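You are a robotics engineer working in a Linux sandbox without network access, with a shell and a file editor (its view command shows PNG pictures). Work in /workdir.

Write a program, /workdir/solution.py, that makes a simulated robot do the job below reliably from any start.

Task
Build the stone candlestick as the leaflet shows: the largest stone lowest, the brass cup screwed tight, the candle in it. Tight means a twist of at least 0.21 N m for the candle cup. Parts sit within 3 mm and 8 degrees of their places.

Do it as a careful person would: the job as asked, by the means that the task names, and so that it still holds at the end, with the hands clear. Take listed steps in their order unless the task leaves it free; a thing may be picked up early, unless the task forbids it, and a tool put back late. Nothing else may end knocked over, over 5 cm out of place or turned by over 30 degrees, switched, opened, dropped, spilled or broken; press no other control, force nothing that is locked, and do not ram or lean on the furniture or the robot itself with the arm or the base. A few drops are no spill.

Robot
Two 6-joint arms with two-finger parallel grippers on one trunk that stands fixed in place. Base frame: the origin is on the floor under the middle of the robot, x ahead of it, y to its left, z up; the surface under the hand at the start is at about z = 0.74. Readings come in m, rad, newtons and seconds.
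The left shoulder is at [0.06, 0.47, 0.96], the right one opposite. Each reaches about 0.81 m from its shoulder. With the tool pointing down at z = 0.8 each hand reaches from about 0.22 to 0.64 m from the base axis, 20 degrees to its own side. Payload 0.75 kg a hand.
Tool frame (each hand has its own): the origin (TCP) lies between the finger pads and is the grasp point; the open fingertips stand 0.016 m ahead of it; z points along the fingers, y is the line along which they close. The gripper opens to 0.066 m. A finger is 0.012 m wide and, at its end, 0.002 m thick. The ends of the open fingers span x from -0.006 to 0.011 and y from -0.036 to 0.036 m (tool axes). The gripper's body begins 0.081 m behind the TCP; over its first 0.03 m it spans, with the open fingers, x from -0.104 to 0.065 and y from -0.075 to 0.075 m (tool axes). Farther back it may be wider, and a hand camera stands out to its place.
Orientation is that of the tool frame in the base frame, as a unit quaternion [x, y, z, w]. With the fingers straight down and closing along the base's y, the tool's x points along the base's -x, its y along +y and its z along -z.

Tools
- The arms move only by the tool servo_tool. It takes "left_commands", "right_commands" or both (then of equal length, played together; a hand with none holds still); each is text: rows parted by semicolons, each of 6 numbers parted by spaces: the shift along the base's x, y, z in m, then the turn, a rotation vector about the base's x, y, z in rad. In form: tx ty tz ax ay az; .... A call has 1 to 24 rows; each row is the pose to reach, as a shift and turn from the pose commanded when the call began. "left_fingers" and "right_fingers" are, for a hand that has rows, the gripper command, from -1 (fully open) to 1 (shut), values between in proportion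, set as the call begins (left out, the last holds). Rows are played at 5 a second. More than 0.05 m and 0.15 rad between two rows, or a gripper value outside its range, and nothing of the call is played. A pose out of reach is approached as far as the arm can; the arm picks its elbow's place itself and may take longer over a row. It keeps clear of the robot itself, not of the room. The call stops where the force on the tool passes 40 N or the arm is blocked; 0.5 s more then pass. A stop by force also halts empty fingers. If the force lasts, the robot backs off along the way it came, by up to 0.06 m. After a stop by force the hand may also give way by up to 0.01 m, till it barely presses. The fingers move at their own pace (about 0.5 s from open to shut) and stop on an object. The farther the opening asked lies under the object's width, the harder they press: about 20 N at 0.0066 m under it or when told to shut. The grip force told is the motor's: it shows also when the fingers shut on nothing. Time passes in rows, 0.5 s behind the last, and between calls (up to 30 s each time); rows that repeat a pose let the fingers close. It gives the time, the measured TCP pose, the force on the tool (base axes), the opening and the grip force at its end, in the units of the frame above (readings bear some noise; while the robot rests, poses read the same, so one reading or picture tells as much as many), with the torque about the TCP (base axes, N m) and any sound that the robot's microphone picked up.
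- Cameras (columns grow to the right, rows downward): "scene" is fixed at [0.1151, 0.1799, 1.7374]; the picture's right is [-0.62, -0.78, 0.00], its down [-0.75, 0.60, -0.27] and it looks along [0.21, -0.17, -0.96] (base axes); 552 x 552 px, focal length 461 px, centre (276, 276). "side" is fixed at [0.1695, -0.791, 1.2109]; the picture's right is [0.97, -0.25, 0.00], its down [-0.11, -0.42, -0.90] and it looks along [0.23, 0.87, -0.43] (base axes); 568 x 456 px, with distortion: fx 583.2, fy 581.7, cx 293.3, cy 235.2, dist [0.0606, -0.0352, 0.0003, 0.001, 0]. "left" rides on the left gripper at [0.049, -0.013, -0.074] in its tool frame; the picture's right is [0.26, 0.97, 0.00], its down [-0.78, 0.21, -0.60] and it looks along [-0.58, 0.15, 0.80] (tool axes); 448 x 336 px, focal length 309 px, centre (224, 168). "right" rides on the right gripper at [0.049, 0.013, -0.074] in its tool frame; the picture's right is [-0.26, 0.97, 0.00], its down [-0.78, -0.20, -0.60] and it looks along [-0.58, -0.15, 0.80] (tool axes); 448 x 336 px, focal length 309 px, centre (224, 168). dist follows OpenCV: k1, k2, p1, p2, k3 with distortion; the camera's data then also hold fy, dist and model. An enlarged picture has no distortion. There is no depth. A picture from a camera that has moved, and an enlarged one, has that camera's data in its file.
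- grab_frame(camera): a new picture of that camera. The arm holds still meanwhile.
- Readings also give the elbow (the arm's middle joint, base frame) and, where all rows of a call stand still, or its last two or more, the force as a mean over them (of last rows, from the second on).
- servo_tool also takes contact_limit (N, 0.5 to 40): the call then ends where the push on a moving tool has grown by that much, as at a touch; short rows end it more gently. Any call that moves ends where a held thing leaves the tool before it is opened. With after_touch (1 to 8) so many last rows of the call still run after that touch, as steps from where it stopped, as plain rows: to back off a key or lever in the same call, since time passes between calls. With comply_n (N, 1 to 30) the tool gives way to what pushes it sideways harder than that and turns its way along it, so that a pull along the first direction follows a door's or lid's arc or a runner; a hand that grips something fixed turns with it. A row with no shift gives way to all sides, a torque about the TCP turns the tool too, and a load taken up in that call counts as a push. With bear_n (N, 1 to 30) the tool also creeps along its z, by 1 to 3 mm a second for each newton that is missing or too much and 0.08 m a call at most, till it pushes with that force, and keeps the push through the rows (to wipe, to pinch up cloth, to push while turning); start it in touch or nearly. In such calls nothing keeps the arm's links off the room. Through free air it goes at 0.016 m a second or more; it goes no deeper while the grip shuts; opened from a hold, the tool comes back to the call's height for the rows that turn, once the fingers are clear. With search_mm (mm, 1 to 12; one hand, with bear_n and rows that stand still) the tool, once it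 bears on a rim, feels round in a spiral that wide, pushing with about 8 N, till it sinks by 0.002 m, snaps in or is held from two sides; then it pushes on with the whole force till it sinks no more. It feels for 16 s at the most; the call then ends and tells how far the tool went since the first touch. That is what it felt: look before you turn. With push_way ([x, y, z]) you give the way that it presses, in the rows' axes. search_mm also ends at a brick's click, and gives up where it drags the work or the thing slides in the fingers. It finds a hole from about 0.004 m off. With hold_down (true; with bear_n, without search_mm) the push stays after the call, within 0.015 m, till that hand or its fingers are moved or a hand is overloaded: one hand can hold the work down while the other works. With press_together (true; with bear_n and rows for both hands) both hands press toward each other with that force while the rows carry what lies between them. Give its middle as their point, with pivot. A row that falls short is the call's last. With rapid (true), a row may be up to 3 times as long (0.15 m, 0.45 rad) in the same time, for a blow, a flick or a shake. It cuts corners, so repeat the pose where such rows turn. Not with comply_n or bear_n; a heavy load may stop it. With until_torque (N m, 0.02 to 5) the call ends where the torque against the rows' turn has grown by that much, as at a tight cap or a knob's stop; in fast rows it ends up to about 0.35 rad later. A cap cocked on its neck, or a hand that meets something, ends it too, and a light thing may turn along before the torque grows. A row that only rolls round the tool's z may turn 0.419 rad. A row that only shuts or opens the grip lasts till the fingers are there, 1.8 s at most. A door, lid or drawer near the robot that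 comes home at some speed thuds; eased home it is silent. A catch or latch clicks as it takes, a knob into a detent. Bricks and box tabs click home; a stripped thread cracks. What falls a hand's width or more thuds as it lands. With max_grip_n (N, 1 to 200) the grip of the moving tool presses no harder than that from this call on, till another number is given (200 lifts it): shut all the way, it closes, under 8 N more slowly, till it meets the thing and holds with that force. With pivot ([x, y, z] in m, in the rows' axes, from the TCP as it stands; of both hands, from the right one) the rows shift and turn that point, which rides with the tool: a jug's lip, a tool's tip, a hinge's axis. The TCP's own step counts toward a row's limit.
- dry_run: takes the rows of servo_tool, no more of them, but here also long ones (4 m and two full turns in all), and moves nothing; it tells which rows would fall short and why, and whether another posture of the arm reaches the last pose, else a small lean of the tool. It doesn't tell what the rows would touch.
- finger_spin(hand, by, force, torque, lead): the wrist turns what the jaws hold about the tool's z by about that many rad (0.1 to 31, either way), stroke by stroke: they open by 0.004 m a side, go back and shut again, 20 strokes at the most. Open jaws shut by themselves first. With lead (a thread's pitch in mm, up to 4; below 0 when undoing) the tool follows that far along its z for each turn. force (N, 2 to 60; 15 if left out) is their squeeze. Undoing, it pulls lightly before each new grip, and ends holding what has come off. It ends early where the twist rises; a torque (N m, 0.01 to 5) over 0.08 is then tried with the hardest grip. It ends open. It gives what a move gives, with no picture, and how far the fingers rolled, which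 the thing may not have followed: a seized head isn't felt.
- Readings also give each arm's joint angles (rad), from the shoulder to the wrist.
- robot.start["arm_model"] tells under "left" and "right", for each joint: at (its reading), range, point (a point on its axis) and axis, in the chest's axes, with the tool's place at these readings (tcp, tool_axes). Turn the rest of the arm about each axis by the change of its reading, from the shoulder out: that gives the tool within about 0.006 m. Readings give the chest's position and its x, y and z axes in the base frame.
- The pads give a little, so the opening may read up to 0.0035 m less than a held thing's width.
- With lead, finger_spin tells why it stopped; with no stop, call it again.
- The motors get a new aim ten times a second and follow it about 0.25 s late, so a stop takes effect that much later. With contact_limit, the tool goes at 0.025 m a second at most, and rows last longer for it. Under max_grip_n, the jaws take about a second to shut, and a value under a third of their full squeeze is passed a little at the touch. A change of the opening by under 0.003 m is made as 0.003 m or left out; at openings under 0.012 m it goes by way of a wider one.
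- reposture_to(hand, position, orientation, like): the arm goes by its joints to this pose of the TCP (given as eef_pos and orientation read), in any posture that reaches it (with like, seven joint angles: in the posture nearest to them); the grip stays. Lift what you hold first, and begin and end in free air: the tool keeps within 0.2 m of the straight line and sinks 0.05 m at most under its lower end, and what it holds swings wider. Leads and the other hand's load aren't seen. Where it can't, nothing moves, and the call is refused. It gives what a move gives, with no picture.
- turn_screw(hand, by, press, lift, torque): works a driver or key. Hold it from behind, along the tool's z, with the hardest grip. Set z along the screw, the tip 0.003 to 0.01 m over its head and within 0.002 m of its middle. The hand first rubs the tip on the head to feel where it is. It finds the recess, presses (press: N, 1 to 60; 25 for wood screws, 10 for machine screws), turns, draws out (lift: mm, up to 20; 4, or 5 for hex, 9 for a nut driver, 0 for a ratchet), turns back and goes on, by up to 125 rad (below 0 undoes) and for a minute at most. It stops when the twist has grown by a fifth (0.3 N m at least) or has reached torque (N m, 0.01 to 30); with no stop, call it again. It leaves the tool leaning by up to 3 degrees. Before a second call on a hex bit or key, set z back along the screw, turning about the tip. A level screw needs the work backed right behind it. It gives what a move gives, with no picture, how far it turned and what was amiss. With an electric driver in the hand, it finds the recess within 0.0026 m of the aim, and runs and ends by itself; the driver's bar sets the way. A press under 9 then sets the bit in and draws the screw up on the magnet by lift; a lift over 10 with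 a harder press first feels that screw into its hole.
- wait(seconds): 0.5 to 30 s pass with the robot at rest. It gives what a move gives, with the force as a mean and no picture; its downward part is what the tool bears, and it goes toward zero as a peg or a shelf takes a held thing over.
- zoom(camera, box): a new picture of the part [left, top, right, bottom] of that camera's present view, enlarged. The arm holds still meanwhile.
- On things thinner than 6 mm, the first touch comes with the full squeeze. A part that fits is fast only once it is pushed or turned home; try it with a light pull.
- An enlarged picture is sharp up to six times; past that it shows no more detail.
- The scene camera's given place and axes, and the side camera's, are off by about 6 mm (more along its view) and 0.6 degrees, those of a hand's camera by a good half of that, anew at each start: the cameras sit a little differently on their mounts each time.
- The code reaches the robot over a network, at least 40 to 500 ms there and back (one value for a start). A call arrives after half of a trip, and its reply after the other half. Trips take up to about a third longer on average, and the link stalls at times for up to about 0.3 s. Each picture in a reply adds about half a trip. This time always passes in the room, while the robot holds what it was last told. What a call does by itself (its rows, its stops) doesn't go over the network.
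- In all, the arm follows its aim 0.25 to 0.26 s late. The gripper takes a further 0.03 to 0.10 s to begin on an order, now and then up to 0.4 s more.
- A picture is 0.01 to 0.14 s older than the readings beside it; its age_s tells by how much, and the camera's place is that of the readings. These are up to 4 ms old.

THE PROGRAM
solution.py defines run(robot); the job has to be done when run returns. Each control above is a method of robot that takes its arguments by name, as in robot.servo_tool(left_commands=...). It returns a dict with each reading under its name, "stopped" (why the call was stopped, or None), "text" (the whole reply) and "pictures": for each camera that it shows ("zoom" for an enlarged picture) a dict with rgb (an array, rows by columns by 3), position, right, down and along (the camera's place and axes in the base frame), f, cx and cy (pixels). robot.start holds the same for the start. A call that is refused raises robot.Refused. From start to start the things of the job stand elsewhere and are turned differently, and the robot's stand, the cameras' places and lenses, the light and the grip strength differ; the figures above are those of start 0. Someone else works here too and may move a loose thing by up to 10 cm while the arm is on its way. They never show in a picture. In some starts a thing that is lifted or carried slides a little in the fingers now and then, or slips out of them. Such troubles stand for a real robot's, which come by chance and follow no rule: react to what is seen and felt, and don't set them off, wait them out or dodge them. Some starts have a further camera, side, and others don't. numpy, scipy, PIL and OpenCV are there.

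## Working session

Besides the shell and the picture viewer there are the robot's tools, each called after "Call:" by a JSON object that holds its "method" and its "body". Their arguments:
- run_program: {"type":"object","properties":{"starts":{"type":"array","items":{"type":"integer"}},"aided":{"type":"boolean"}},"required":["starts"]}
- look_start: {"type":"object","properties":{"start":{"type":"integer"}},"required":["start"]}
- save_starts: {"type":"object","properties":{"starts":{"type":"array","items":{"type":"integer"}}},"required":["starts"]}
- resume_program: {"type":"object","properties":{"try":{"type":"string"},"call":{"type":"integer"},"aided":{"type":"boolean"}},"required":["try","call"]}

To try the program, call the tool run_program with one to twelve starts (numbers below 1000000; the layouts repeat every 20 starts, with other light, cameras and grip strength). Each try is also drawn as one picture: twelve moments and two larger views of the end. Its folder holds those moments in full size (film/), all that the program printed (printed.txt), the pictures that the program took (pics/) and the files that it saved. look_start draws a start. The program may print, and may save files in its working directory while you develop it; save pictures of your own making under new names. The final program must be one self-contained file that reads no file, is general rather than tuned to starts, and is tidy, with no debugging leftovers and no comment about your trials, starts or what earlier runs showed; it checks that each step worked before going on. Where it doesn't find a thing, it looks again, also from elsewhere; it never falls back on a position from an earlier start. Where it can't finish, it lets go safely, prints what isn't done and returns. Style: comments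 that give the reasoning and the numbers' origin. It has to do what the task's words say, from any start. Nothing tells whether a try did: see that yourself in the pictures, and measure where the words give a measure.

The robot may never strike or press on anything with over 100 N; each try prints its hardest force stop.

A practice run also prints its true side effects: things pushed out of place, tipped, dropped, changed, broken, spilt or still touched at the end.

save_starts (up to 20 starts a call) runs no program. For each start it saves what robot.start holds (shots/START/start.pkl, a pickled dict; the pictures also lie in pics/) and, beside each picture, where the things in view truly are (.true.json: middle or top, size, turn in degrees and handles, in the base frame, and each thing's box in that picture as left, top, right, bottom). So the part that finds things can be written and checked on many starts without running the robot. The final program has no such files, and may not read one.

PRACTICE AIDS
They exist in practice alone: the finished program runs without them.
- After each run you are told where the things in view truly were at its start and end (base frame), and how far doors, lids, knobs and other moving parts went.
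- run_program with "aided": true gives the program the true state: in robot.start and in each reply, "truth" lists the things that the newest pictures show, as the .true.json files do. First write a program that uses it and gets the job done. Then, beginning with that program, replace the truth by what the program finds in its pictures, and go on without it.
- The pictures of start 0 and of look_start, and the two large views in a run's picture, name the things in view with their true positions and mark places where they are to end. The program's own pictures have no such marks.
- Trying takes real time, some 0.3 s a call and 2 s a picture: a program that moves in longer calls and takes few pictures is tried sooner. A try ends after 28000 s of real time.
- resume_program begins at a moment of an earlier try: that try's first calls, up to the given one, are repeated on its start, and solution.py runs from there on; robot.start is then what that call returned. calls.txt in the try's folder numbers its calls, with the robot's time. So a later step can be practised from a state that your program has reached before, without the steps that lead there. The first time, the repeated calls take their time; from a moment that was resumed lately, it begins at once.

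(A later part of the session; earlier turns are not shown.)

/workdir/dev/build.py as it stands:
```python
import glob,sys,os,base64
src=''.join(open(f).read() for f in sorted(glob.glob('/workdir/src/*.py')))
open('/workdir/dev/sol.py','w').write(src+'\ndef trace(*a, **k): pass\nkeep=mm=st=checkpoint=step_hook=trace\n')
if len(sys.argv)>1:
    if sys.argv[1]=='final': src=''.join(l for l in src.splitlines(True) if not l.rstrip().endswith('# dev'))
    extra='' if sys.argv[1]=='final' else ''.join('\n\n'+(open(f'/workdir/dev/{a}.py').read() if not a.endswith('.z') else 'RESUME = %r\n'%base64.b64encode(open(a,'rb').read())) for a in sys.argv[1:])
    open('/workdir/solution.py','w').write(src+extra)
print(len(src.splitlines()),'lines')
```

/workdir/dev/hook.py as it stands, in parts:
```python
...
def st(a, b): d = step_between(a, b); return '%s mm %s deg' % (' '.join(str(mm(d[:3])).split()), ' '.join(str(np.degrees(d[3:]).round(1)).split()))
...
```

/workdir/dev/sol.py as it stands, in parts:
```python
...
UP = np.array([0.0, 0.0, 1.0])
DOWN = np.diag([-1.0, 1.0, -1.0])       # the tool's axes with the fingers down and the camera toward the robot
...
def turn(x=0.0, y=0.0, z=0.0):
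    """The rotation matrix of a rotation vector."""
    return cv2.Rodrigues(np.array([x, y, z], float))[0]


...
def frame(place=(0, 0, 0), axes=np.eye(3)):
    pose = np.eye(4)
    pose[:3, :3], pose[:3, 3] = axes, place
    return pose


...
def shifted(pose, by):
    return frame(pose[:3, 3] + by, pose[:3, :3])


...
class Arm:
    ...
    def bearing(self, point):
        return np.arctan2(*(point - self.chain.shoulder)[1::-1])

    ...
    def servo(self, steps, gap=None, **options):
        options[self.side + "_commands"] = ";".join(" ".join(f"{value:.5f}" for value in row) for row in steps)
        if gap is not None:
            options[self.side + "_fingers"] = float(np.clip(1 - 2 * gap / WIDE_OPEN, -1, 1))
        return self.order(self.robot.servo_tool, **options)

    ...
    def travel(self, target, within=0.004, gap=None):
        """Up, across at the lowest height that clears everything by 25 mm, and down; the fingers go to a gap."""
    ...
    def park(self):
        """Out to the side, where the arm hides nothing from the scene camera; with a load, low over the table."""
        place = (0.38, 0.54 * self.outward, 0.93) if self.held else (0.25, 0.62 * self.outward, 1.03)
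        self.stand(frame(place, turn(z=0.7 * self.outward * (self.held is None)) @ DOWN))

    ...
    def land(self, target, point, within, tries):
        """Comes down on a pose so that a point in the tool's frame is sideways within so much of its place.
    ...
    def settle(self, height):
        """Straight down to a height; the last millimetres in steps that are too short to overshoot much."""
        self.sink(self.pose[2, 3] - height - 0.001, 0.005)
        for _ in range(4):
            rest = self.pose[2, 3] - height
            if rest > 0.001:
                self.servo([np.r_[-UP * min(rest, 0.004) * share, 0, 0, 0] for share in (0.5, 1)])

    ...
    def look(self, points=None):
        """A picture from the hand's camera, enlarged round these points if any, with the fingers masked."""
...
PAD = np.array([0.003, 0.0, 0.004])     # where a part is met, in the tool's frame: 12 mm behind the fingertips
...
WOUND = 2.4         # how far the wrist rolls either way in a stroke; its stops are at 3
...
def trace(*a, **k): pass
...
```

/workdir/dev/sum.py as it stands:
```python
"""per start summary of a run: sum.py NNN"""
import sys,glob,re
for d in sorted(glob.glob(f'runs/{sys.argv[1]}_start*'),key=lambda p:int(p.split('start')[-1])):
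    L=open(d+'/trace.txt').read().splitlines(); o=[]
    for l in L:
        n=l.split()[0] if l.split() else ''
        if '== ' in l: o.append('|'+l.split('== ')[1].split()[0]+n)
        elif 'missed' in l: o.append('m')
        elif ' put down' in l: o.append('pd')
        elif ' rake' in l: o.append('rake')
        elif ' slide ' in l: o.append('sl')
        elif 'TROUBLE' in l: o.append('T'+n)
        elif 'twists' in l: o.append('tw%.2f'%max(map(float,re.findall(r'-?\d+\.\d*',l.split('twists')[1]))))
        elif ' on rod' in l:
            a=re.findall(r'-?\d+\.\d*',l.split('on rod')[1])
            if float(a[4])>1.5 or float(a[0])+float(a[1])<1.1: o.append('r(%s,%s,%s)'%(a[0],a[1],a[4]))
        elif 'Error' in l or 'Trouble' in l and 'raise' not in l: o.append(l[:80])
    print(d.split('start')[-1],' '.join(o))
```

Call:
{"method": "run_program", "body": {"starts": [20,23,26,27,28,29,32,33,35,36,37,39], "aided": true}}

```text
start 20: the program ran to its end; ended at 1574 s after 823 calls; force stops 0; side effects: none; picture: runs/026_start20/film.png
truly, at the start (base frame, m): slate plinth middle [0.498, -0.063, 0.816], turned -120.0 degrees; drilled stone middle [0.33, -0.087, 0.752], turned -84.0 degrees; drilled stone middle [0.464, 0.346, 0.759], turned -20.0 degrees; drilled stone middle [0.533, 0.114, 0.756], turned 60.0 degrees; drilled stone middle [0.334, 0.308, 0.757], turned 22.0 degrees; drilled stone middle [0.465, 0.223, 0.757], turned 12.0 degrees; wooden collar middle [0.352, -0.284, 0.761], turned 94.0 degrees; drip dish middle [0.437, -0.283, 0.76], turned 94.0 degrees; candle middle [0.447, -0.368, 0.798], turned 94.0 degrees; candle cup middle [0.374, -0.337, 0.765], turned 157.0 degrees; stone board middle [0.415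, 0.226, 0.744], turned -92.0 degrees; fittings board middle [0.4, -0.326, 0.752], turned -86.0 degrees; leaflet middle [0.721, -0.006, 0.873], turned -86.0 degrees
truly, at the end (base frame, m): slate plinth middle [0.371, -0.042, 0.816], turned -121.0 degrees; drilled stone middle [0.37, -0.042, 0.78], turned -178.0 degrees; drilled stone middle [0.371, -0.041, 0.803], turned -58.0 degrees; drilled stone middle [0.369, -0.042, 0.824], turned 121.0 degrees; drilled stone middle [0.37, -0.041, 0.844], turned 124.0 degrees; drilled stone middle [0.37, -0.043, 0.863], turned -57.0 degrees; wooden collar middle [0.371, -0.043, 0.877], turned 98.0 degrees; drip dish middle [0.371, -0.043, 0.886], turned 109.0 degrees; candle middle [0.372, -0.042, 0.948], turned 140.0 degrees; candle cup middle [0.371, -0.042, 0.901], turned 162.0 degrees; fittings board middle [0.396, -0.327, 0.752], turned -87.0 degrees
[]
done 823 2228

start 23: the program ran to its end; ended at 1492 s after 716 calls; force stops 0; side effects: none; picture: runs/026_start23/film.png
truly, at the start (base frame, m): slate plinth middle [0.476, -0.011, 0.816], turned 1.0 degrees; drilled stone middle [0.477, 0.128, 0.76], turned 108.0 degrees; drilled stone middle [0.363, 0.384, 0.757], turned 95.0 degrees; drilled stone middle [0.534, 0.228, 0.758], turned 14.0 degrees; drilled stone middle [0.333, 0.039, 0.749], turned 50.0 degrees; drilled stone middle [0.455, 0.259, 0.757], turned -16.0 degrees; wooden collar middle [0.38, -0.222, 0.761], turned 88.0 degrees; drip dish middle [0.465, -0.231, 0.76], turned 88.0 degrees; candle middle [0.466, -0.316, 0.798], turned 88.0 degrees; candle cup middle [0.37, -0.273, 0.765], turned -114.0 degrees; stone board middle [0.443, 0.249, 0.744], turned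 -88.0 degrees; fittings board middle [0.423, -0.269, 0.752], turned -92.0 degrees; leaflet middle [0.753, -0.07, 0.873], turned -92.0 degrees
truly, at the end (base frame, m): slate plinth middle [0.369, -0.085, 0.816], turned -3.0 degrees; drilled stone middle [0.369, -0.083, 0.78], turned 95.0 degrees; drilled stone middle [0.369, -0.085, 0.803], turned 117.0 degrees; drilled stone middle [0.37, -0.086, 0.824], turned -61.0 degrees; drilled stone middle [0.37, -0.085, 0.844], turned 50.0 degrees; drilled stone middle [0.368, -0.086, 0.863], turned 30.0 degrees; wooden collar middle [0.369, -0.085, 0.877], turned 119.0 degrees; drip dish middle [0.369, -0.086, 0.886], turned 95.0 degrees; candle middle [0.369, -0.085, 0.948], turned 122.0 degrees; candle cup middle [0.369, -0.085, 0.901], turned -126.0 degrees
[]
done 716 2154

start 26: the program ran to its end; ended at 1565 s after 846 calls; force stops 0; side effects: none; picture: runs/026_start26/film.png
truly, at the start (base frame, m): slate plinth middle [0.526, -0.085, 0.816], turned -151.0 degrees; drilled stone middle [0.536, 0.078, 0.752], turned -144.0 degrees; drilled stone middle [0.424, 0.312, 0.759], turned -1.0 degrees; drilled stone middle [0.362, -0.07, 0.75], turned 42.0 degrees; drilled stone middle [0.278, 0.212, 0.757], turned 103.0 degrees; drilled stone middle [0.432, 0.226, 0.757], turned 20.0 degrees; wooden collar middle [0.374, -0.286, 0.761], turned 88.0 degrees; drip dish middle [0.459, -0.294, 0.76], turned 88.0 degrees; candle middle [0.461, -0.379, 0.798], turned 88.0 degrees; candle cup middle [0.359, -0.352, 0.765], turned -121.0 degrees; stone board middle [0.382, 0.221, 0.744], turned -84.0 degrees; fittings board middle [0.417, -0.332, 0.752], turned -92.0 degrees
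truly, at the end (base frame, m): slate plinth middle [0.376, -0.049, 0.816], turned 175.0 degrees; drilled stone middle [0.376, -0.047, 0.78], turned 99.0 degrees; drilled stone middle [0.375, -0.048, 0.803], turned -58.0 degrees; drilled stone middle [0.376, -0.048, 0.824], turned 51.0 degrees; drilled stone middle [0.376, -0.049, 0.844], turned -56.0 degrees; drilled stone middle [0.374, -0.049, 0.863], turned -59.0 degrees; wooden collar middle [0.375, -0.049, 0.877], turned 99.0 degrees; drip dish middle [0.376, -0.049, 0.886], turned 107.0 degrees; candle middle [0.376, -0.049, 0.948], turned 118.0 degrees; candle cup middle [0.376, -0.049, 0.901], turned -131.0 degrees; fittings board middle [0.415, -0.333, 0.752], turned -92.0 degrees
At the grey stone: the plinth was moved while the arm was gauged.
At the cup: the fingers do not get round the cup.
At the cup: the fingers do not get round the cup.
[]
done 846 2133

start 27: the program ran to its end; ended at 1458 s after 693 calls; force stops 0; side effects: none; picture: runs/026_start27/film.png
truly, at the start (base frame, m): slate plinth middle [0.571, 0.064, 0.816], turned -156.0 degrees; drilled stone middle [0.51, 0.229, 0.758], turned -179.0 degrees; drilled stone middle [0.493, 0.51, 0.755], turned -9.0 degrees; drilled stone middle [0.346, 0.117, 0.75], turned -127.0 degrees; drilled stone middle [0.397, 0.349, 0.757], turned 82.0 degrees; drilled stone middle [0.467, 0.393, 0.757], turned -5.0 degrees; wooden collar middle [0.411, -0.121, 0.761], turned 87.0 degrees; drip dish middle [0.496, -0.13, 0.76], turned 87.0 degrees; candle middle [0.497, -0.215, 0.798], turned 87.0 degrees; candle cup middle [0.435, -0.174, 0.765], turned -93.0 degrees; stone board middle [0.46, 0.365, 0.744], turned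 -90.0 degrees; fittings board middle [0.454, -0.168, 0.752], turned -93.0 degrees
truly, at the end (base frame, m): slate plinth middle [0.375, 0.015, 0.816], turned -100.0 degrees; drilled stone middle [0.374, 0.017, 0.78], turned 107.0 degrees; drilled stone middle [0.374, 0.016, 0.803], turned -56.0 degrees; drilled stone middle [0.375, 0.015, 0.824], turned -56.0 degrees; drilled stone middle [0.373, 0.015, 0.844], turned 125.0 degrees; drilled stone middle [0.373, 0.015, 0.863], turned -56.0 degrees; wooden collar middle [0.374, 0.015, 0.877], turned 80.0 degrees; drip dish middle [0.374, 0.015, 0.886], turned 99.0 degrees; candle middle [0.375, 0.015, 0.948], turned 108.0 degrees; candle cup middle [0.375, 0.015, 0.901], turned -97.0 degrees; stone board middle [0.46, 0.365, 0.744], turned -90.0 degrees
[]
done 693 2048

start 28: the program ran to its end; ended at 1401 s after 770 calls; force stops 0; side effects: none; picture: runs/026_start28/film.png
truly, at the start (base frame, m): slate plinth middle [0.464, -0.079, 0.816], turned 35.0 degrees; drilled stone middle [0.316, 0.087, 0.758], turned -168.0 degrees; drilled stone middle [0.398, 0.351, 0.759], turned 179.0 degrees; drilled stone middle [0.509, 0.13, 0.758], turned 144.0 degrees; drilled stone middle [0.305, 0.353, 0.757], turned -78.0 degrees; drilled stone middle [0.407, 0.194, 0.757], turned 6.0 degrees; wooden collar middle [0.365, -0.277, 0.761], turned 91.0 degrees; drip dish middle [0.45, -0.281, 0.76], turned 91.0 degrees; candle middle [0.457, -0.366, 0.798], turned 91.0 degrees; candle cup middle [0.355, -0.355, 0.765], turned -131.0 degrees; stone board middle [0.392, 0.23, 0.744], turned -86.0 degrees; fittings board middle [0.411, -0.321, 0.752], turned -89.0 degrees
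truly, at the end (base frame, m): slate plinth middle [0.39, -0.025, 0.816], turned 47.0 degrees; drilled stone middle [0.391, -0.022, 0.78], turned 100.0 degrees; drilled stone middle [0.39, -0.024, 0.803], turned -58.0 degrees; drilled stone middle [0.388, -0.024, 0.824], turned 123.0 degrees; drilled stone middle [0.389, -0.024, 0.844], turned 123.0 degrees; drilled stone middle [0.389, -0.025, 0.863], turned -58.0 degrees; wooden collar middle [0.39, -0.024, 0.877], turned 140.0 degrees; drip dish middle [0.391, -0.025, 0.886], turned 105.0 degrees; candle middle [0.391, -0.025, 0.948], turned 136.0 degrees; candle cup middle [0.39, -0.025, 0.901], turned -64.0 degrees; fittings board middle [0.407, -0.323, 0.752], turned -90.0 degrees
At the black stone: the black stone is not where it was.
[]
done 770 2111

start 29: the program ran to its end; ended at 1542 s after 779 calls; force stops 0; side effects: none; picture: runs/026_start29/film.png
truly, at the start (base frame, m): slate plinth middle [0.498, 0.006, 0.816], turned 33.0 degrees; drilled stone middle [0.321, 0.068, 0.752], turned 133.0 degrees; drilled stone middle [0.468, 0.409, 0.759], turned -16.0 degrees; drilled stone middle [0.297, -0.049, 0.75], turned -116.0 degrees; drilled stone middle [0.432, 0.176, 0.752], turned -70.0 degrees; drilled stone middle [0.419, 0.332, 0.757], turned -120.0 degrees; wooden collar middle [0.373, -0.165, 0.761], turned 92.0 degrees; drip dish middle [0.459, -0.167, 0.76], turned 92.0 degrees; candle middle [0.467, -0.251, 0.798], turned 92.0 degrees; candle cup middle [0.377, -0.255, 0.765], turned 92.0 degrees; fittings board middle [0.42, -0.208, 0.752], turned -88.0 degrees; stone board middle [0.404, 0.333, 0.744], turned -99.0 degrees
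truly, at the end (base frame, m): slate plinth middle [0.335, -0.026, 0.816], turned 53.0 degrees; drilled stone middle [0.333, -0.024, 0.78], turned 171.0 degrees; drilled stone middle [0.334, -0.026, 0.803], turned -60.0 degrees; drilled stone middle [0.335, -0.028, 0.824], turned -122.0 degrees; drilled stone middle [0.336, -0.026, 0.844], turned -58.0 degrees; drilled stone middle [0.336, -0.027, 0.863], turned 120.0 degrees; wooden collar middle [0.335, -0.027, 0.877], turned 147.0 degrees; drip dish middle [0.335, -0.026, 0.886], turned 102.0 degrees; candle middle [0.335, -0.026, 0.948], turned 135.0 degrees; candle cup middle [0.335, -0.026, 0.901], turned 86.0 degrees; stone board middle [0.402, 0.333, 0.744], turned -99.0 degrees
[]
done 779 2203

start 32: the program ran to its end; ended at 1789 s after 870 calls; force stops 0; side effects: none; picture: runs/026_start32/film.png
truly, at the start (base frame, m): slate plinth middle [0.447, -0.111, 0.816], turned -99.0 degrees; drilled stone middle [0.522, 0.084, 0.757], turned -79.0 degrees; drilled stone middle [0.427, 0.281, 0.759], turned -1.0 degrees; drilled stone middle [0.298, 0.305, 0.758], turned -28.0 degrees; drilled stone middle [0.412, 0.402, 0.749], turned -39.0 degrees; drilled stone middle [0.353, 0.196, 0.757], turned -91.0 degrees; wooden collar middle [0.375, -0.269, 0.761], turned 83.0 degrees; drip dish middle [0.459, -0.283, 0.76], turned 83.0 degrees; candle middle [0.454, -0.368, 0.798], turned 83.0 degrees; candle cup middle [0.377, -0.346, 0.765], turned -147.0 degrees; stone board middle [0.385, 0.191, 0.744], turned -84.0 degrees; fittings board middle [0.415, -0.318, 0.752], turned -97.0 degrees; leaflet middle [0.719, -0.017, 0.873], turned -78.0 degrees
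truly, at the end (base frame, m): slate plinth middle [0.379, -0.047, 0.816], turned -105.0 degrees; drilled stone middle [0.379, -0.048, 0.78], turned -57.0 degrees; drilled stone middle [0.379, -0.045, 0.803], turned -58.0 degrees; drilled stone middle [0.381, -0.047, 0.824], turned -34.0 degrees; drilled stone middle [0.379, -0.046, 0.844], turned 125.0 degrees; drilled stone middle [0.379, -0.048, 0.863], turned -57.0 degrees; wooden collar middle [0.379, -0.047, 0.877], turned 154.0 degrees; drip dish middle [0.379, -0.047, 0.886], turned 94.0 degrees; candle middle [0.379, -0.046, 0.948], turned 124.0 degrees; candle cup middle [0.379, -0.047, 0.901], turned -158.0 degrees
At the cup: the cup is not where it was.
At the cup: the cup is not where it was.
At the cup: the fingers do not get round the cup.
At the cup: the cup is not where it was.
[]
done 870 2472

start 33: the program ran to its end; ended at 1672 s after 855 calls; force stops 0; side effects: none; picture: runs/026_start33/film.png
truly, at the start (base frame, m): slate plinth middle [0.513, -0.047, 0.816], turned 48.0 degrees; drilled stone middle [0.558, 0.249, 0.759], turned -3.0 degrees; drilled stone middle [0.449, 0.366, 0.759], turned -112.0 degrees; drilled stone middle [0.344, 0.258, 0.758], turned -160.0 degrees; drilled stone middle [0.362, 0.116, 0.753], turned -135.0 degrees; drilled stone middle [0.47, 0.274, 0.757], turned -77.0 degrees; wooden collar middle [0.401, -0.226, 0.761], turned 100.0 degrees; drip dish middle [0.486, -0.216, 0.76], turned 100.0 degrees; candle middle [0.506, -0.298, 0.798], turned 100.0 degrees; candle cup middle [0.417, -0.315, 0.765], turned 100.0 degrees; fittings board middle [0.454, -0.262, 0.752], turned -80.0 degrees; stone board middle [0.439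, 0.258, 0.744], turned -92.0 degrees
truly, at the end (base frame, m): slate plinth middle [0.384, -0.045, 0.816], turned 24.0 degrees; drilled stone middle [0.385, -0.046, 0.78], turned -36.0 degrees; drilled stone middle [0.385, -0.045, 0.803], turned 142.0 degrees; drilled stone middle [0.383, -0.044, 0.824], turned 122.0 degrees; drilled stone middle [0.384, -0.045, 0.844], turned -125.0 degrees; drilled stone middle [0.383, -0.044, 0.863], turned -68.0 degrees; wooden collar middle [0.384, -0.044, 0.877], turned 131.0 degrees; drip dish middle [0.385, -0.044, 0.886], turned 96.0 degrees; candle middle [0.385, -0.044, 0.948], turned 129.0 degrees; candle cup middle [0.384, -0.045, 0.901], turned 90.0 degrees
At the tan stone: the right hand did not get where it was sent.
At the cup: the fingers do not get round the cup.
[]
done 855 2319

start 35: the program ran to its end; ended at 1540 s after 765 calls; force stops 0; side effects: none; picture: runs/026_start35/film.png
truly, at the start (base frame, m): slate plinth middle [0.474, -0.005, 0.816], turned 97.0 degrees; drilled stone middle [0.517, 0.137, 0.752], turned 116.0 degrees; drilled stone middle [0.392, 0.362, 0.757], turned 145.0 degrees; drilled stone middle [0.316, 0.023, 0.75], turned 0.0 degrees; drilled stone middle [0.292, 0.161, 0.757], turned -81.0 degrees; drilled stone middle [0.394, 0.223, 0.757], turned 11.0 degrees; wooden collar middle [0.317, -0.265, 0.761], turned 91.0 degrees; drip dish middle [0.403, -0.269, 0.76], turned 91.0 degrees; candle middle [0.409, -0.354, 0.798], turned 91.0 degrees; candle cup middle [0.319, -0.355, 0.765], turned 91.0 degrees; stone board middle [0.344, 0.227, 0.744], turned -93.0 degrees; fittings board middle [0.363, -0.31, 0.752], turned -89.0 degrees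; leaflet middle [0.724, -0.045, 0.873], turned -81.0 degrees; towel middle [0.601, 0.491, 0.761], its own corners [[0.707, 0.515, 0.758], [0.707, 0.43, 0.749], [0.557, 0.519, 0.742], [0.51, 0.625, 0.743]], 26% lying open
truly, at the end (base frame, m): slate plinth middle [0.397, -0.045, 0.816], turned 89.0 degrees; drilled stone middle [0.398, -0.044, 0.78], turned 100.0 degrees; drilled stone middle [0.397, -0.046, 0.803], turned 121.0 degrees; drilled stone middle [0.398, -0.046, 0.824], turned -58.0 degrees; drilled stone middle [0.396, -0.045, 0.844], turned 124.0 degrees; drilled stone middle [0.396, -0.046, 0.863], turned -57.0 degrees; wooden collar middle [0.397, -0.045, 0.877], turned 158.0 degrees; drip dish middle [0.397, -0.046, 0.886], turned 94.0 degrees; candle middle [0.398, -0.045, 0.948], turned 127.0 degrees; candle cup middle [0.397, -0.045, 0.901], turned 66.0 degrees; fittings board middle [0.361, -0.311, 0.752], turned -90.0 degrees
At the grey stone: the grey stone slipped out of the fingers.
At the red stone: the red stone is not where it was.
[]
done 765 2246

start 36: the program ran to its end; ended at 1239 s after 688 calls; force stops 0; side effects: none; picture: runs/026_start36/film.png
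truly, at the start (base frame, m): slate plinth middle [0.526, 0.001, 0.816], turned 43.0 degrees; drilled stone middle [0.44, 0.168, 0.76], turned -25.0 degrees; drilled stone middle [0.389, 0.377, 0.759], turned 45.0 degrees; drilled stone middle [0.301, 0.144, 0.758], turned -95.0 degrees; drilled stone middle [0.344, 0.058, 0.749], turned -61.0 degrees; drilled stone middle [0.416, 0.266, 0.757], turned 8.0 degrees; wooden collar middle [0.361, -0.229, 0.761], turned 98.0 degrees; drip dish middle [0.446, -0.222, 0.76], turned 98.0 degrees; candle middle [0.463, -0.305, 0.798], turned 98.0 degrees; candle cup middle [0.374, -0.319, 0.765], turned 98.0 degrees; fittings board middle [0.412, -0.267, 0.752], turned -82.0 degrees; stone board middle [0.366, 0.272, 0.744], turned -96.0 degrees; leaflet middle [0.737, -0.047, 0.873], turned -89.0 degrees
truly, at the end (base frame, m): slate plinth middle [0.386, -0.07, 0.816], turned 47.0 degrees; drilled stone middle [0.385, -0.072, 0.78], turned -58.0 degrees; drilled stone middle [0.385, -0.071, 0.803], turned -57.0 degrees; drilled stone middle [0.387, -0.072, 0.824], turned -128.0 degrees; drilled stone middle [0.387, -0.072, 0.844], turned -64.0 degrees; drilled stone middle [0.384, -0.07, 0.863], turned -58.0 degrees; wooden collar middle [0.386, -0.07, 0.877], turned 141.0 degrees; drip dish middle [0.386, -0.071, 0.886], turned 107.0 degrees; candle middle [0.386, -0.07, 0.948], turned 128.0 degrees; candle cup middle [0.386, -0.07, 0.901], turned 88.0 degrees
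[]
done 688 1820

start 37: the program ran to its end; ended at 395 s after 214 calls; force stops 0; side effects: none; picture: runs/026_start37/film.png
truly, at the start (base frame, m): slate plinth middle [0.495, -0.076, 0.816], turned 164.0 degrees; drilled stone middle [0.317, -0.151, 0.752], turned 117.0 degrees; drilled stone middle [0.468, 0.312, 0.759], turned 77.0 degrees; drilled stone middle [0.338, 0.027, 0.75], turned -79.0 degrees; drilled stone middle [0.51, 0.158, 0.755], turned 128.0 degrees; drilled stone middle [0.37, 0.192, 0.757], turned -177.0 degrees; wooden collar middle [0.35, -0.309, 0.761], turned 107.0 degrees; drip dish middle [0.433, -0.288, 0.76], turned 107.0 degrees; candle middle [0.463, -0.368, 0.798], turned 107.0 degrees; candle cup middle [0.396, -0.364, 0.765], turned 65.0 degrees; fittings board middle [0.407, -0.338, 0.752], turned -73.0 degrees; stone board middle [0.401, 0.221, 0.744], turned -110.0 degrees
truly, at the end (base frame, m): slate plinth middle [0.352, -0.023, 0.816], turned 166.0 degrees; drilled stone middle [0.317, -0.151, 0.752], turned 117.0 degrees; drilled stone middle [0.468, 0.312, 0.759], turned 77.0 degrees; drilled stone middle [0.438, 0.151, 0.758], turned -85.0 degrees; drilled stone middle [0.51, 0.158, 0.755], turned 128.0 degrees; drilled stone middle [0.37, 0.192, 0.757], turned -177.0 degrees; wooden collar middle [0.35, -0.309, 0.761], turned 107.0 degrees; drip dish middle [0.433, -0.288, 0.76], turned 107.0 degrees; candle middle [0.463, -0.368, 0.798], turned 107.0 degrees; candle cup middle [0.396, -0.364, 0.765], turned 65.0 degrees; fittings board middle [0.407, -0.338, 0.752], turned -73.0 degrees
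At the grey stone: the red stone slipped out of the fingers.
At the grey stone: the grey stone lies where no hand can look at it.
At the grey stone: the grey stone lies where no hand can look at it.
At the grey stone: the grey stone lies where no hand can look at it.
At the grey stone: the grey stone lies where no hand can look at it.
At the grey stone: the grey stone lies where no hand can look at it.
At the grey stone: the grey stone lies where no hand can look at it.
At the grey stone: the grey stone lies where no hand can look at it.
At the grey stone: the grey stone lies where no hand can look at it.
At the grey stone: the grey stone lies where no hand can look at it.
['grey stone', 'white stone', 'red stone', 'tan stone', 'black stone', 'collar', 'drip dish', 'cup', 'candle']
done 214 483

start 39: the program ran to its end; ended at 1876 s after 987 calls; force stops 1, the hardest at 48 N; side effects: none; picture: runs/026_start39/film.png
truly, at the start (base frame, m): slate plinth middle [0.506, -0.116, 0.816], turned 57.0 degrees; drilled stone middle [0.327, -0.103, 0.752], turned -45.0 degrees; drilled stone middle [0.353, 0.308, 0.759], turned -23.0 degrees; drilled stone middle [0.347, 0.002, 0.75], turned -175.0 degrees; drilled stone middle [0.484, 0.033, 0.749], turned -19.0 degrees; drilled stone middle [0.414, 0.226, 0.757], turned 81.0 degrees; wooden collar middle [0.352, -0.271, 0.761], turned 94.0 degrees; drip dish middle [0.437, -0.27, 0.76], turned 94.0 degrees; candle middle [0.448, -0.354, 0.798], turned 94.0 degrees; candle cup middle [0.378, -0.323, 0.765], turned -50.0 degrees; fittings board middle [0.4, -0.313, 0.752], turned -86.0 degrees; stone board middle [0.41, 0.215, 0.744], turned -90.0 degrees; leaflet middle [0.741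, -0.06, 0.873], turned -81.0 degrees; yellow t-shirt middle [0.701, -0.584, 0.775], its own corners (two of the hem, then the upper outer ends) [[0.706, -0.504, 0.742], [0.724, -0.581, 0.742], [0.601, -0.602, 0.741], [0.773, -0.524, 0.743]], the middle of its top edge [0.648, -0.677, 0.742], 18% lying open
truly, at the end (base frame, m): slate plinth middle [0.384, -0.05, 0.816], turned 43.0 degrees; drilled stone middle [0.384, -0.047, 0.78], turned 105.0 degrees; drilled stone middle [0.384, -0.049, 0.803], turned -60.0 degrees; drilled stone middle [0.383, -0.05, 0.824], turned -138.0 degrees; drilled stone middle [0.383, -0.049, 0.844], turned 56.0 degrees; drilled stone middle [0.384, -0.049, 0.863], turned 121.0 degrees; wooden collar middle [0.384, -0.049, 0.877], turned 144.0 degrees; drip dish middle [0.384, -0.049, 0.886], turned 97.0 degrees; candle middle [0.384, -0.05, 0.948], turned 132.0 degrees; candle cup middle [0.384, -0.05, 0.901], turned -51.0 degrees; fittings board middle [0.398, -0.314, 0.752], turned -86.0 degrees
At the grey stone: the grey stone is not where it was.
At the white stone: the white stone slipped out of the fingers.
At the tan stone: the tan stone is not on the rod.
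At the tan stone: the right hand met something on its way.
[]
done 987 2651
```

```bash
cd /workdir; cp -r src /tmp/src_026; python3 dev/sum.py 026; sed -n '/== cup/,$p' runs/026_start32/trace.txt | grep -v truth | cut -c1-190 | sed -n '18,110p'
```

```text
20 |grey0 pd sl |white187 |red236 rake rake |tan334 |black404 |collar463 r(0.83,0.19,-0.4) |drip510 |cup577 m r(0.69,0.54,5.2) tw0.44 |candle773
23 |grey0 sl sl |white165 |red220 |tan281 |black334 |collar386 |drip439 |cup484 r(0.7,0.56,5.1) tw0.43 |candle653
26 |grey0 T34 pd sl |white223 |red266 |tan310 |black363 |collar407 r(0.78,0.26,-0.2) |drip457 |cup506 r(0.74,0.6,5.) T574 r(0.74,0.63,4.6) T615 r(0.74,0.63,4.6) tw0.41 |candle795
27 |grey0 pd sl |white187 |red230 |tan270 |black317 |collar362 |drip414 |cup466 r(0.77,0.62,4.9) tw0.42 |candle631
28 |grey0 sl sl |white165 |red216 |tan268 |black313 T323 |collar379 r(0.83,0.2,0.2) |drip430 |cup481 r(0.73,0.58,5.1) tw0.39 |candle713
29 |grey0 pd pd sl |white245 |red290 |tan336 |black389 |collar437 |drip483 |cup529 r(0.81,0.62,4.9) tw0.35 |candle721
32 |grey0 sl sl |white153 |red204 |tan251 |black307 |collar356 r(0.85,0.22,0.1) |drip411 |cup453 r(0.75,0.61,4.9) T570 r(0.72,0.59,3.5) T590 r(0.72,0.59,3.4) T731 T752 tw0.35 |candle811
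33 |grey0 sl sl |white161 |red212 |tan257 T271 |black343 |collar391 r(0.79,0.2,0.1) |drip447 |cup501 r(0.73,0.59,5.3) T744 tw0.41 |candle794
35 |grey0 pd sl T161 r(0.46,0.18,22.) |white227 |red276 T288 r(0.41,0.0,-1.2) |tan354 |black411 |collar456 |drip513 |cup559 r(0.72,0.56,5.) tw0.44 |candle713
36 |grey0 sl sl |white154 |red218 |tan271 |black334 |collar385 |drip435 |cup480 r(0.75,0.59,5.1) tw0.41 |candle631
37 |grey0 pd T53 pd sl sl T190 T193 T196 T199 T202 T205 T208 T211 T214
39 |grey0 pd pd sl T177 r(0.47,0.1,103.7) |white244 T263 r(0.44,0.16,86.8) |red331 |tan377 m r(0.27,0.19,56.8) T442 r(0.22,0.2,57.6) m m T541 pd |black610 |collar660 r(0.78,0.24,0.2) |drip712 |cup758 r(0.75,0.6,5.1) tw0.41 |candle935
488   in hand 0.86 [0.2 0.1 -0.2] mm [-0. 0.3 0. ] deg gap 27.9
491    land [1.3 -0.2 0.7] [0.7 0.2 0.1] [-0.4 -0.3 -0.1]
492   in hand 0.86 [0. 0.1 -0.1] mm [-0.1 -0.1 -0. ] deg gap 27.9
494    land [1.2 -0.7 0.3] [0. -0.6 -0.4]
495   in hand 0.85 [-0. -0. 0.1] mm [0. 0. 0.] deg gap 27.9
495   over [-1.2 0.1 3.9]
497   in hand 0.85 [0.2 0.3 -0.2] mm [-0.1 -0.2 -0. ] deg gap 27.9
497   started [-1.5 1.8 -2.8] hand 916.6
501   watch 0.99 [-0.7 -0.3 0.3] mm [-0.1 0.1 0. ] deg
501   on rod cup 0.75 0.61 [0. 0. 4.9] mm [0.8 -0.1 -0.1] deg
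506   near 0.82 [0.9 -1. 0.1] mm [-0.4 0.4 0.1] deg pad [2.7 0.2 34.1]
508    land [0.3 3.4 21.5] [0.5 0.2 0.9]
511   near 0.76 [0.5 -0.1 1. ] mm [-0.3 -0.3 -0. ] deg pad [1. -1.7 -0.3]
514    land [1.3 1.6 -0.4] [-0.7 -0.5 -1.2] [-0.3 -0.2 -0.8]
517   near 0.77 [-0.2 0. -0.4] mm [0.3 0.3 0. ] deg pad [2.9 -0.2 0.1]
520    land [1.8 1. 0.1] [0.5 0.8 -2.2] [0.1 0.2 2.1]
522   near 0.77 [0. -0.1 0.2] mm [0.1 -0.1 -0. ] deg pad [1.1 -0.3 0.7]
522   waist in tool [1.1 -0.2 4.7]
525    roll -0.1 at [1.8 -0.2 177. ] lean 0.6 T 0.07 gap 27.9
526    roll 2.2 at [1.6 -0.3 176.4] lean 0.6 T 0.03 gap 27.9
534   near 0.83 [-0.2 -1.8 0.3] mm [0.4 0.2 0. ] deg pad [3.8 2.1 34. ]
536    land [2.7 1.6 21.3] [0. 0.1 1.4]
538   near 0.78 [0.1 -0.1 0.6] mm [0.2 0.1 0. ] deg pad [2.2 -1.2 0.2]
542    land [0.6 1.2 -0.9] [1.1 -0.2 0.6] [0.7 -0.5 0.4] [-0.3 0.2 -1.9]
545   near 0.8 [0.2 0.1 0.3] mm [-0. -0. -0.] deg pad [2.1 -0.8 -0.1]
547    land [2.2 1.5 -0.5] [-0.5 0.3 0. ]
550   near 0.78 [0.1 0. 0.1] mm [-0. -0.1 -0. ] deg pad [1.7 -0.3 -1.6]
555    land [2.1 1. -0.4] [-1.1 -0.4 2. ] [-1. -0.4 -1.5] [-0.4 -0.6 0. ] [0.1 0.1 -1.7]
558   near 0.79 [0.2 0.2 -0.1] mm [-0.2 0. 0. ] deg pad [0.7 -0.5 -0.1]
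558   waist in tool [0.7 -0.5 4. ]
561    roll -0.09 at [1.1 -1.1 175.6] lean 0.8 T 0.03 gap 28.2
562    roll 2.2 at [1.2 0.2 175.3] lean 0.9 T 0.02 gap 28.2
570   near 0.36 [-2.1 -0.4 -5.1] mm [-0.7 -1.9 0.6] deg pad [2. -1.3 40.1]
570 TROUBLE the cup is not where it was 
580 survey [395.3 -41.1] missing ['cup']
584   watch 0.95 [0.8 0.5 -0.2] mm [0.2 -0. 0. ] deg
584   on rod cup 0.72 0.59 [0.1 0. 3.5] mm [-0.8 -0.1 -0. ] deg
590   near 0.34 [-1.1 0.2 -5.6] mm [-1.7 -2. 0.5] deg pad [-0.5 -1. 43.2]
590 TROUBLE the cup is not where it was 
600 survey [395.3 -41.1] missing ['cup']
604   watch 0.96 [0.9 0.2 0.2] mm [0.2 0. 0. ] deg
604   on rod cup 0.72 0.59 [-0.1 0. 3.4] mm [-0.8 -0.2 1. ] deg
610   near 0.8 [0.9 -1.2 -0.4] mm [0.4 0.8 -0.3] deg pad [1.9 0.3 31.2]
615    land [-1.7 2.4 7. ] [-0.7 -0.6 -0.9] [0.4 0.6 -0.1] [0.7 -0.5 0.6] [0. 0.4 -0.2]
618   near 0.78 [0.4 0.2 0.8] mm [0.7 -0.4 -0.1] deg pad [1.4 -0.5 -1.8]
620    land [0.8 1.2 -1.5] [-0. -0.3 0.3]
623   near 0.79 [0.1 0. -0. ] mm [0.2 0.1 -0. ] deg pad [1.8 -1. 0.5]
629    land FAILED [2. 0.6 0.1] [-1.1 0.3 -0.2] [-0.7 0.4 -3.3] [-0.2 -1.1 -1.1] [1.4 -0.3 3.5] [-0.8 0.5 0. ]
631   near 0.8 [-0.1 0.1 0.1] mm [-0. 0. 0.] deg pad [2.4 0.3 0.3]
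633    land [0.2 1.2 0.1] [0.3 -0.2 -1.7]
636   near 0.8 [-0.1 -0.2 0.1] mm [0. -0. -0.] deg pad [1.8 -2. 0.2]
636   waist in tool [1.8 -2.1 4.3]
639    roll -0.1 at [1.9 -0.2 174.4] lean 1.8 T 0.06 gap 28.2
640    roll 2.2 at [1.7 -1.1 173.4] lean 1.8 T 0.04 gap 28.2
648   near 0.65 [-0.5 -1.7 0.4] mm [1. 0. 0.6] deg pad [3.3 1. 33.1]
651    land [1.9 1.3 25.2] [0.7 -0.2 -1.6] [-0.4 -0.4 -1.2]
654   near 0.8 [0.5 -0.5 1.5] mm [-0.5 0.3 0.1] deg pad [2.9 -0.6 -2.4]
656    land [2. 1.6 -1.6] [-0.2 0.2 2.8]
658   near 0.8 [0.2 0.2 0.2] mm [-0.1 0.1 0.1] deg pad [1.8 -0.8 0.2]
662    land [1.8 -0. -0.9] [-0.6 0.6 -0. ] [-0.7 0.3 -0.2] [0.5 0.1 -0.8]
665   near 0.77 [-0.2 0.1 0.1] mm [0.1 0.1 -0. ] deg pad [1.6 -0.8 0. ]
665   waist in tool [1.6 -0.8 4. ]
668    roll -0.12 at [1.6 -0.3 174.4] lean 0.8 T 0.06 gap 27.9
669    roll 2.18 at [1.6 -0.6 173.6] lean 0.9 T 0.02 gap 27.5
677   near 0.84 [-0.3 -1.7 -0.3] mm [0.4 0.3 0. ] deg pad [3.3 1.4 32.8]
680    land [2. 0.3 24. ] [-0.5 0.7 -0.8] [-0. 0.2 0.5]
683   near 0.78 [0.6 -0.5 0.8] mm [0.2 0.2 0. ] deg pad [2. -1.3 -2.7]
686    land [1.4 2.2 1.7] [-0.7 -0.1 -2.5] [0.3 -0.4 0.2]
689   near 0.77 [-0.1 0.1 -0. ] mm [-0. 0.1 0. ] deg pad [2.3 -0.5 -1.4]
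693    land [1.9 0.7 0.6] [-0.9 1. -2.6] [0.2 0.8 2.2] [0.3 -0.3 1.3]
696   near 0.78 [-0. -0. 0.3] mm [0.2 -0.1 -0.1] deg pad [1.2 -1.3 -0.3]
696   waist in tool [1.2 -1.3 3.7]
699    roll -0.1 at [1.8 -0.5 172.3] lean 1.1 T 0.02 gap 27.9
700    roll 2.2 at [1.6 -0.4 171.7] lean 1.2 T 0.04 gap 27.9
708   near 0.44 [-0.8 -1.3 -1. ] mm [0.8 -0.9 1.4] deg pad [3.5 -0.2 35.4]
710    land [3. 1.8 22.6] [-0.6 -0.4 0.9]
712   near 0.8 [0.7 -0.7 1.8] mm [-0.2 1. 0.3] deg pad [2.4 0.1 -1.3]
715    land [1.5 1.4 -0.8] [-1.4 -0.7 -0.2] [0.4 0.1 -0.3]
718   near 0.81 [0.1 0.1 0.4] mm [0.1 0.3 0.1] deg pad [2.1 -1.8 -1.5]
722    land [1.3 1.2 -0.2] [-1.2 -0.2 -2.2] [1. 0.4 0. ] [-0.3 -0.1 -0.4]
725   near 0.79 [-0.1 -0.1 0.1] mm [-0.1 0.2 0.1] deg pad [2. -1. -0.2]
728    land [1.5 0.7 -0.2] [0.8 0.6 0.4] [-0.5 0.1 -0.4]
731   near 0.78 [0.2 0. 0.3] mm [0. -0.1 -0. ] deg pad [3.1 0. -0.6]
731 TROUBLE the fingers do not get round the cup 
742 survey [395.3 -41. ] missing ['cup']
746   watch 0.96 [0. 0.3 0.3] mm [0.2 0.1 0. ] deg
746   on rod cup 0.68 0.53 [-0. 0. 0.5] mm [-0.7 -0.2 -0.2] deg
752   near 0.39 [0. 0. -4.1] mm [-2.8 -3.5 0.7] deg pad [1.3 -2.5 36.1]
752 TROUBLE the cup is not where it was 
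762 survey [395.3 -41. ] missing ['cup']
766   watch 0.96 [0.8 0.1 -0.2] mm [0.2 0. -0. ] deg
766   on rod cup 0.69 0.54 [0. -0. 0.7] mm [-1. -0.2 -0.4] deg
772   near 0.77 [0.8 -0.9 -0.4] mm [1.8 0.3 0.5] deg pad [1.4 1.1 38.4]
```

View /workdir/runs/026_start32/film.png

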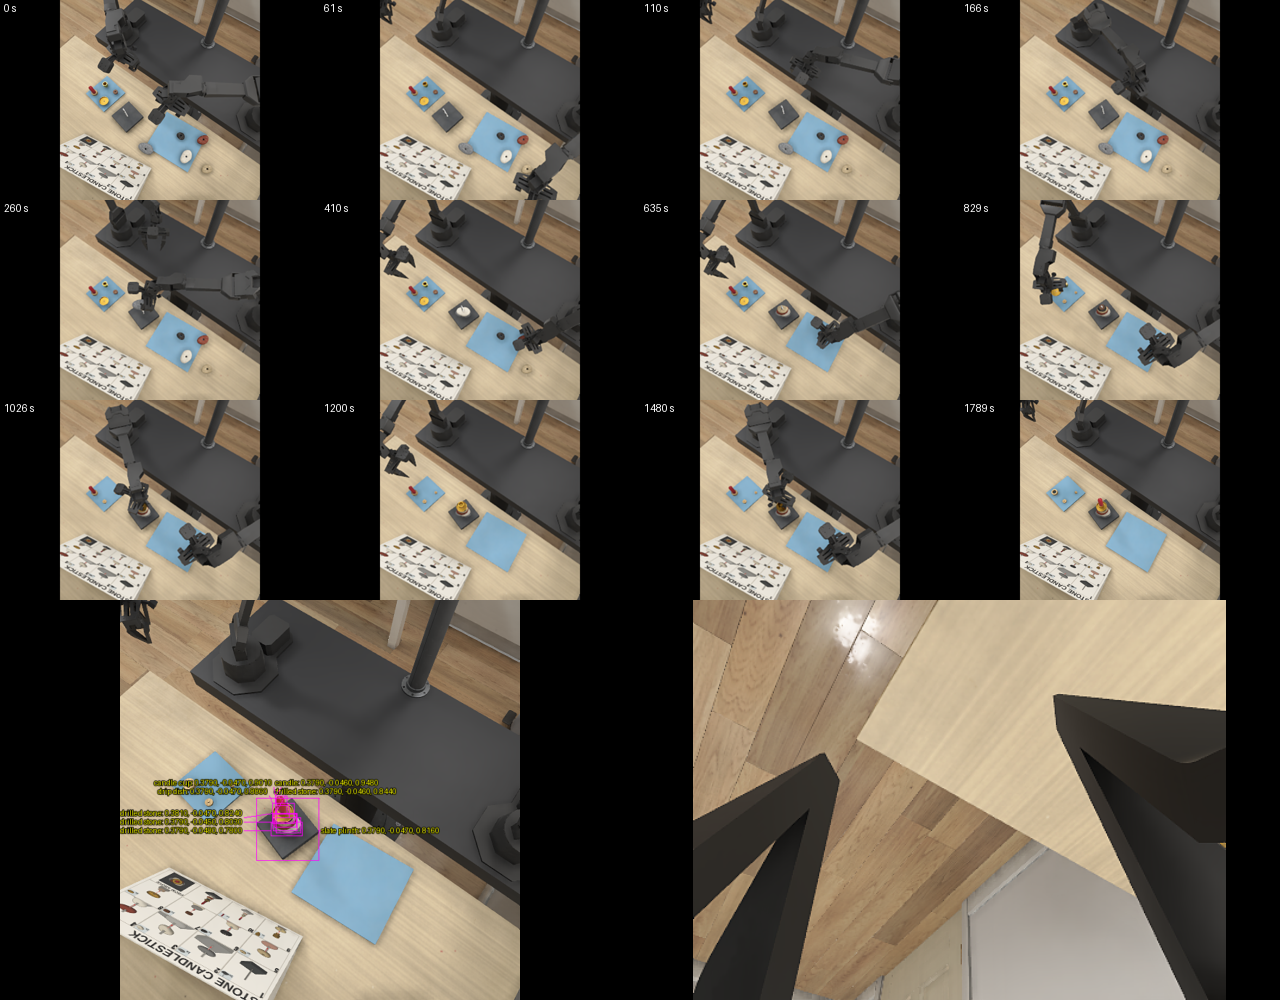

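```bash
cd /workdir && cat > dev/x10.py <<'E'
def main(job):
    a = job.right; job.left.park(); p = np.array([.38, -.04, .96])
    trace('mount', a.errors.told_mount[:3].ravel() * 1000)
    for w in (WOUND, 0):
        t = frame(p, turn(z=a.bearing(p) + w) @ DOWN); a.travel(shifted(t, UP * .04), .008)
        for k in range(3):
            a.land(shifted(t, UP * .03), PAD, .0007, 6); r0 = a.reading; a.look(); r1 = a.reading
            a.servo(np.zeros((1, 6))); r2 = a.reading; a.look(); r3 = a.reading
            trace('landed: look', st(r0, r1), '| still', st(r0, r2), '| look', st(r2, r3))
            a.settle(p[2]); r4 = a.reading; a.look(); r5 = a.reading; a.servo(np.zeros((1, 6))); r6 = a.reading
            trace('sunk', st(r2, r4), '| look', st(r4, r5), '| still', st(r4, r6))
E
python3 dev/build.py hook x10
```

```text
1921 lines
```

Call:
{"method": "run_program", "body": {"starts": [32,3]}}

```text
start 32: the program ran to its end; ended at 113 s after 62 calls; force stops 0; side effects: none; picture: runs/027_start32/film.png
truly, at the start (base frame, m): slate plinth middle [0.447, -0.111, 0.816], turned -99.0 degrees; drilled stone middle [0.522, 0.084, 0.757], turned -79.0 degrees; drilled stone middle [0.427, 0.281, 0.759], turned -1.0 degrees; drilled stone middle [0.298, 0.305, 0.758], turned -28.0 degrees; drilled stone middle [0.412, 0.402, 0.749], turned -39.0 degrees; drilled stone middle [0.353, 0.196, 0.757], turned -91.0 degrees; wooden collar middle [0.375, -0.269, 0.761], turned 83.0 degrees; drip dish middle [0.459, -0.283, 0.76], turned 83.0 degrees; candle middle [0.454, -0.368, 0.798], turned 83.0 degrees; candle cup middle [0.377, -0.346, 0.765], turned -147.0 degrees; stone board middle [0.385, 0.191, 0.744], turned -84.0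 degrees; fittings board middle [0.415, -0.318, 0.752], turned -97.0 degrees; leaflet middle [0.719, -0.017, 0.873], turned -78.0 degrees
truly, at the end (base frame, m): slate plinth middle [0.447, -0.111, 0.816], turned -99.0 degrees; drilled stone middle [0.522, 0.084, 0.757], turned -79.0 degrees; drilled stone middle [0.427, 0.281, 0.759], turned -1.0 degrees; drilled stone middle [0.298, 0.305, 0.758], turned -28.0 degrees; drilled stone middle [0.412, 0.402, 0.749], turned -39.0 degrees; drilled stone middle [0.353, 0.196, 0.757], turned -91.0 degrees; wooden collar middle [0.375, -0.269, 0.761], turned 83.0 degrees; drip dish middle [0.459, -0.283, 0.76], turned 83.0 degrees; candle middle [0.454, -0.368, 0.798], turned 83.0 degrees; candle cup middle [0.377, -0.346, 0.765], turned -147.0 degrees; stone board middle [0.385, 0.191, 0.744], turned -84.0 degrees; fittings board middle [0.415, -0.318, 0.752], turned -97.0 degrees; leaflet middle [0.719, -0.017, 0.873], turned -78.0 degrees
done 62 140

start 3: the program ran to its end; ended at 93 s after 59 calls; force stops 0; side effects: none; picture: runs/027_start3/film.png
truly, at the start (base frame, m): slate plinth middle [0.476, -0.011, 0.816], turned 1.0 degrees; drilled stone middle [0.477, 0.128, 0.76], turned 108.0 degrees; drilled stone middle [0.363, 0.384, 0.757], turned 95.0 degrees; drilled stone middle [0.534, 0.228, 0.758], turned 14.0 degrees; drilled stone middle [0.333, 0.039, 0.749], turned 50.0 degrees; drilled stone middle [0.455, 0.259, 0.757], turned -16.0 degrees; wooden collar middle [0.38, -0.222, 0.761], turned 88.0 degrees; drip dish middle [0.465, -0.231, 0.76], turned 88.0 degrees; candle middle [0.466, -0.316, 0.798], turned 88.0 degrees; candle cup middle [0.37, -0.273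, 0.765], turned -114.0 degrees; stone board middle [0.443, 0.249, 0.744], turned -88.0 degrees; fittings board middle [0.423, -0.269, 0.752], turned -92.0 degrees
truly, at the end (base frame, m): slate plinth middle [0.476, -0.011, 0.816], turned 1.0 degrees; drilled stone middle [0.477, 0.128, 0.76], turned 108.0 degrees; drilled stone middle [0.363, 0.384, 0.757], turned 95.0 degrees; drilled stone middle [0.534, 0.228, 0.758], turned 14.0 degrees; drilled stone middle [0.333, 0.039, 0.749], turned 50.0 degrees; drilled stone middle [0.455, 0.259, 0.757], turned -16.0 degrees; wooden collar middle [0.38, -0.222, 0.761], turned 88.0 degrees; drip dish middle [0.465, -0.231, 0.76], turned 88.0 degrees; candle middle [0.466, -0.316, 0.798], turned 88.0 degrees; candle cup middle [0.37, -0.273, 0.765], turned -114.0 degrees; fittings board middle [0.423, -0.269, 0.752], turned -92.0 degrees; stone board middle [0.443, 0.249, 0.744], turned -88.0 degrees; leaflet middle [0.753, -0.07, 0.873], turned -92.0 degrees
done 59 118
```

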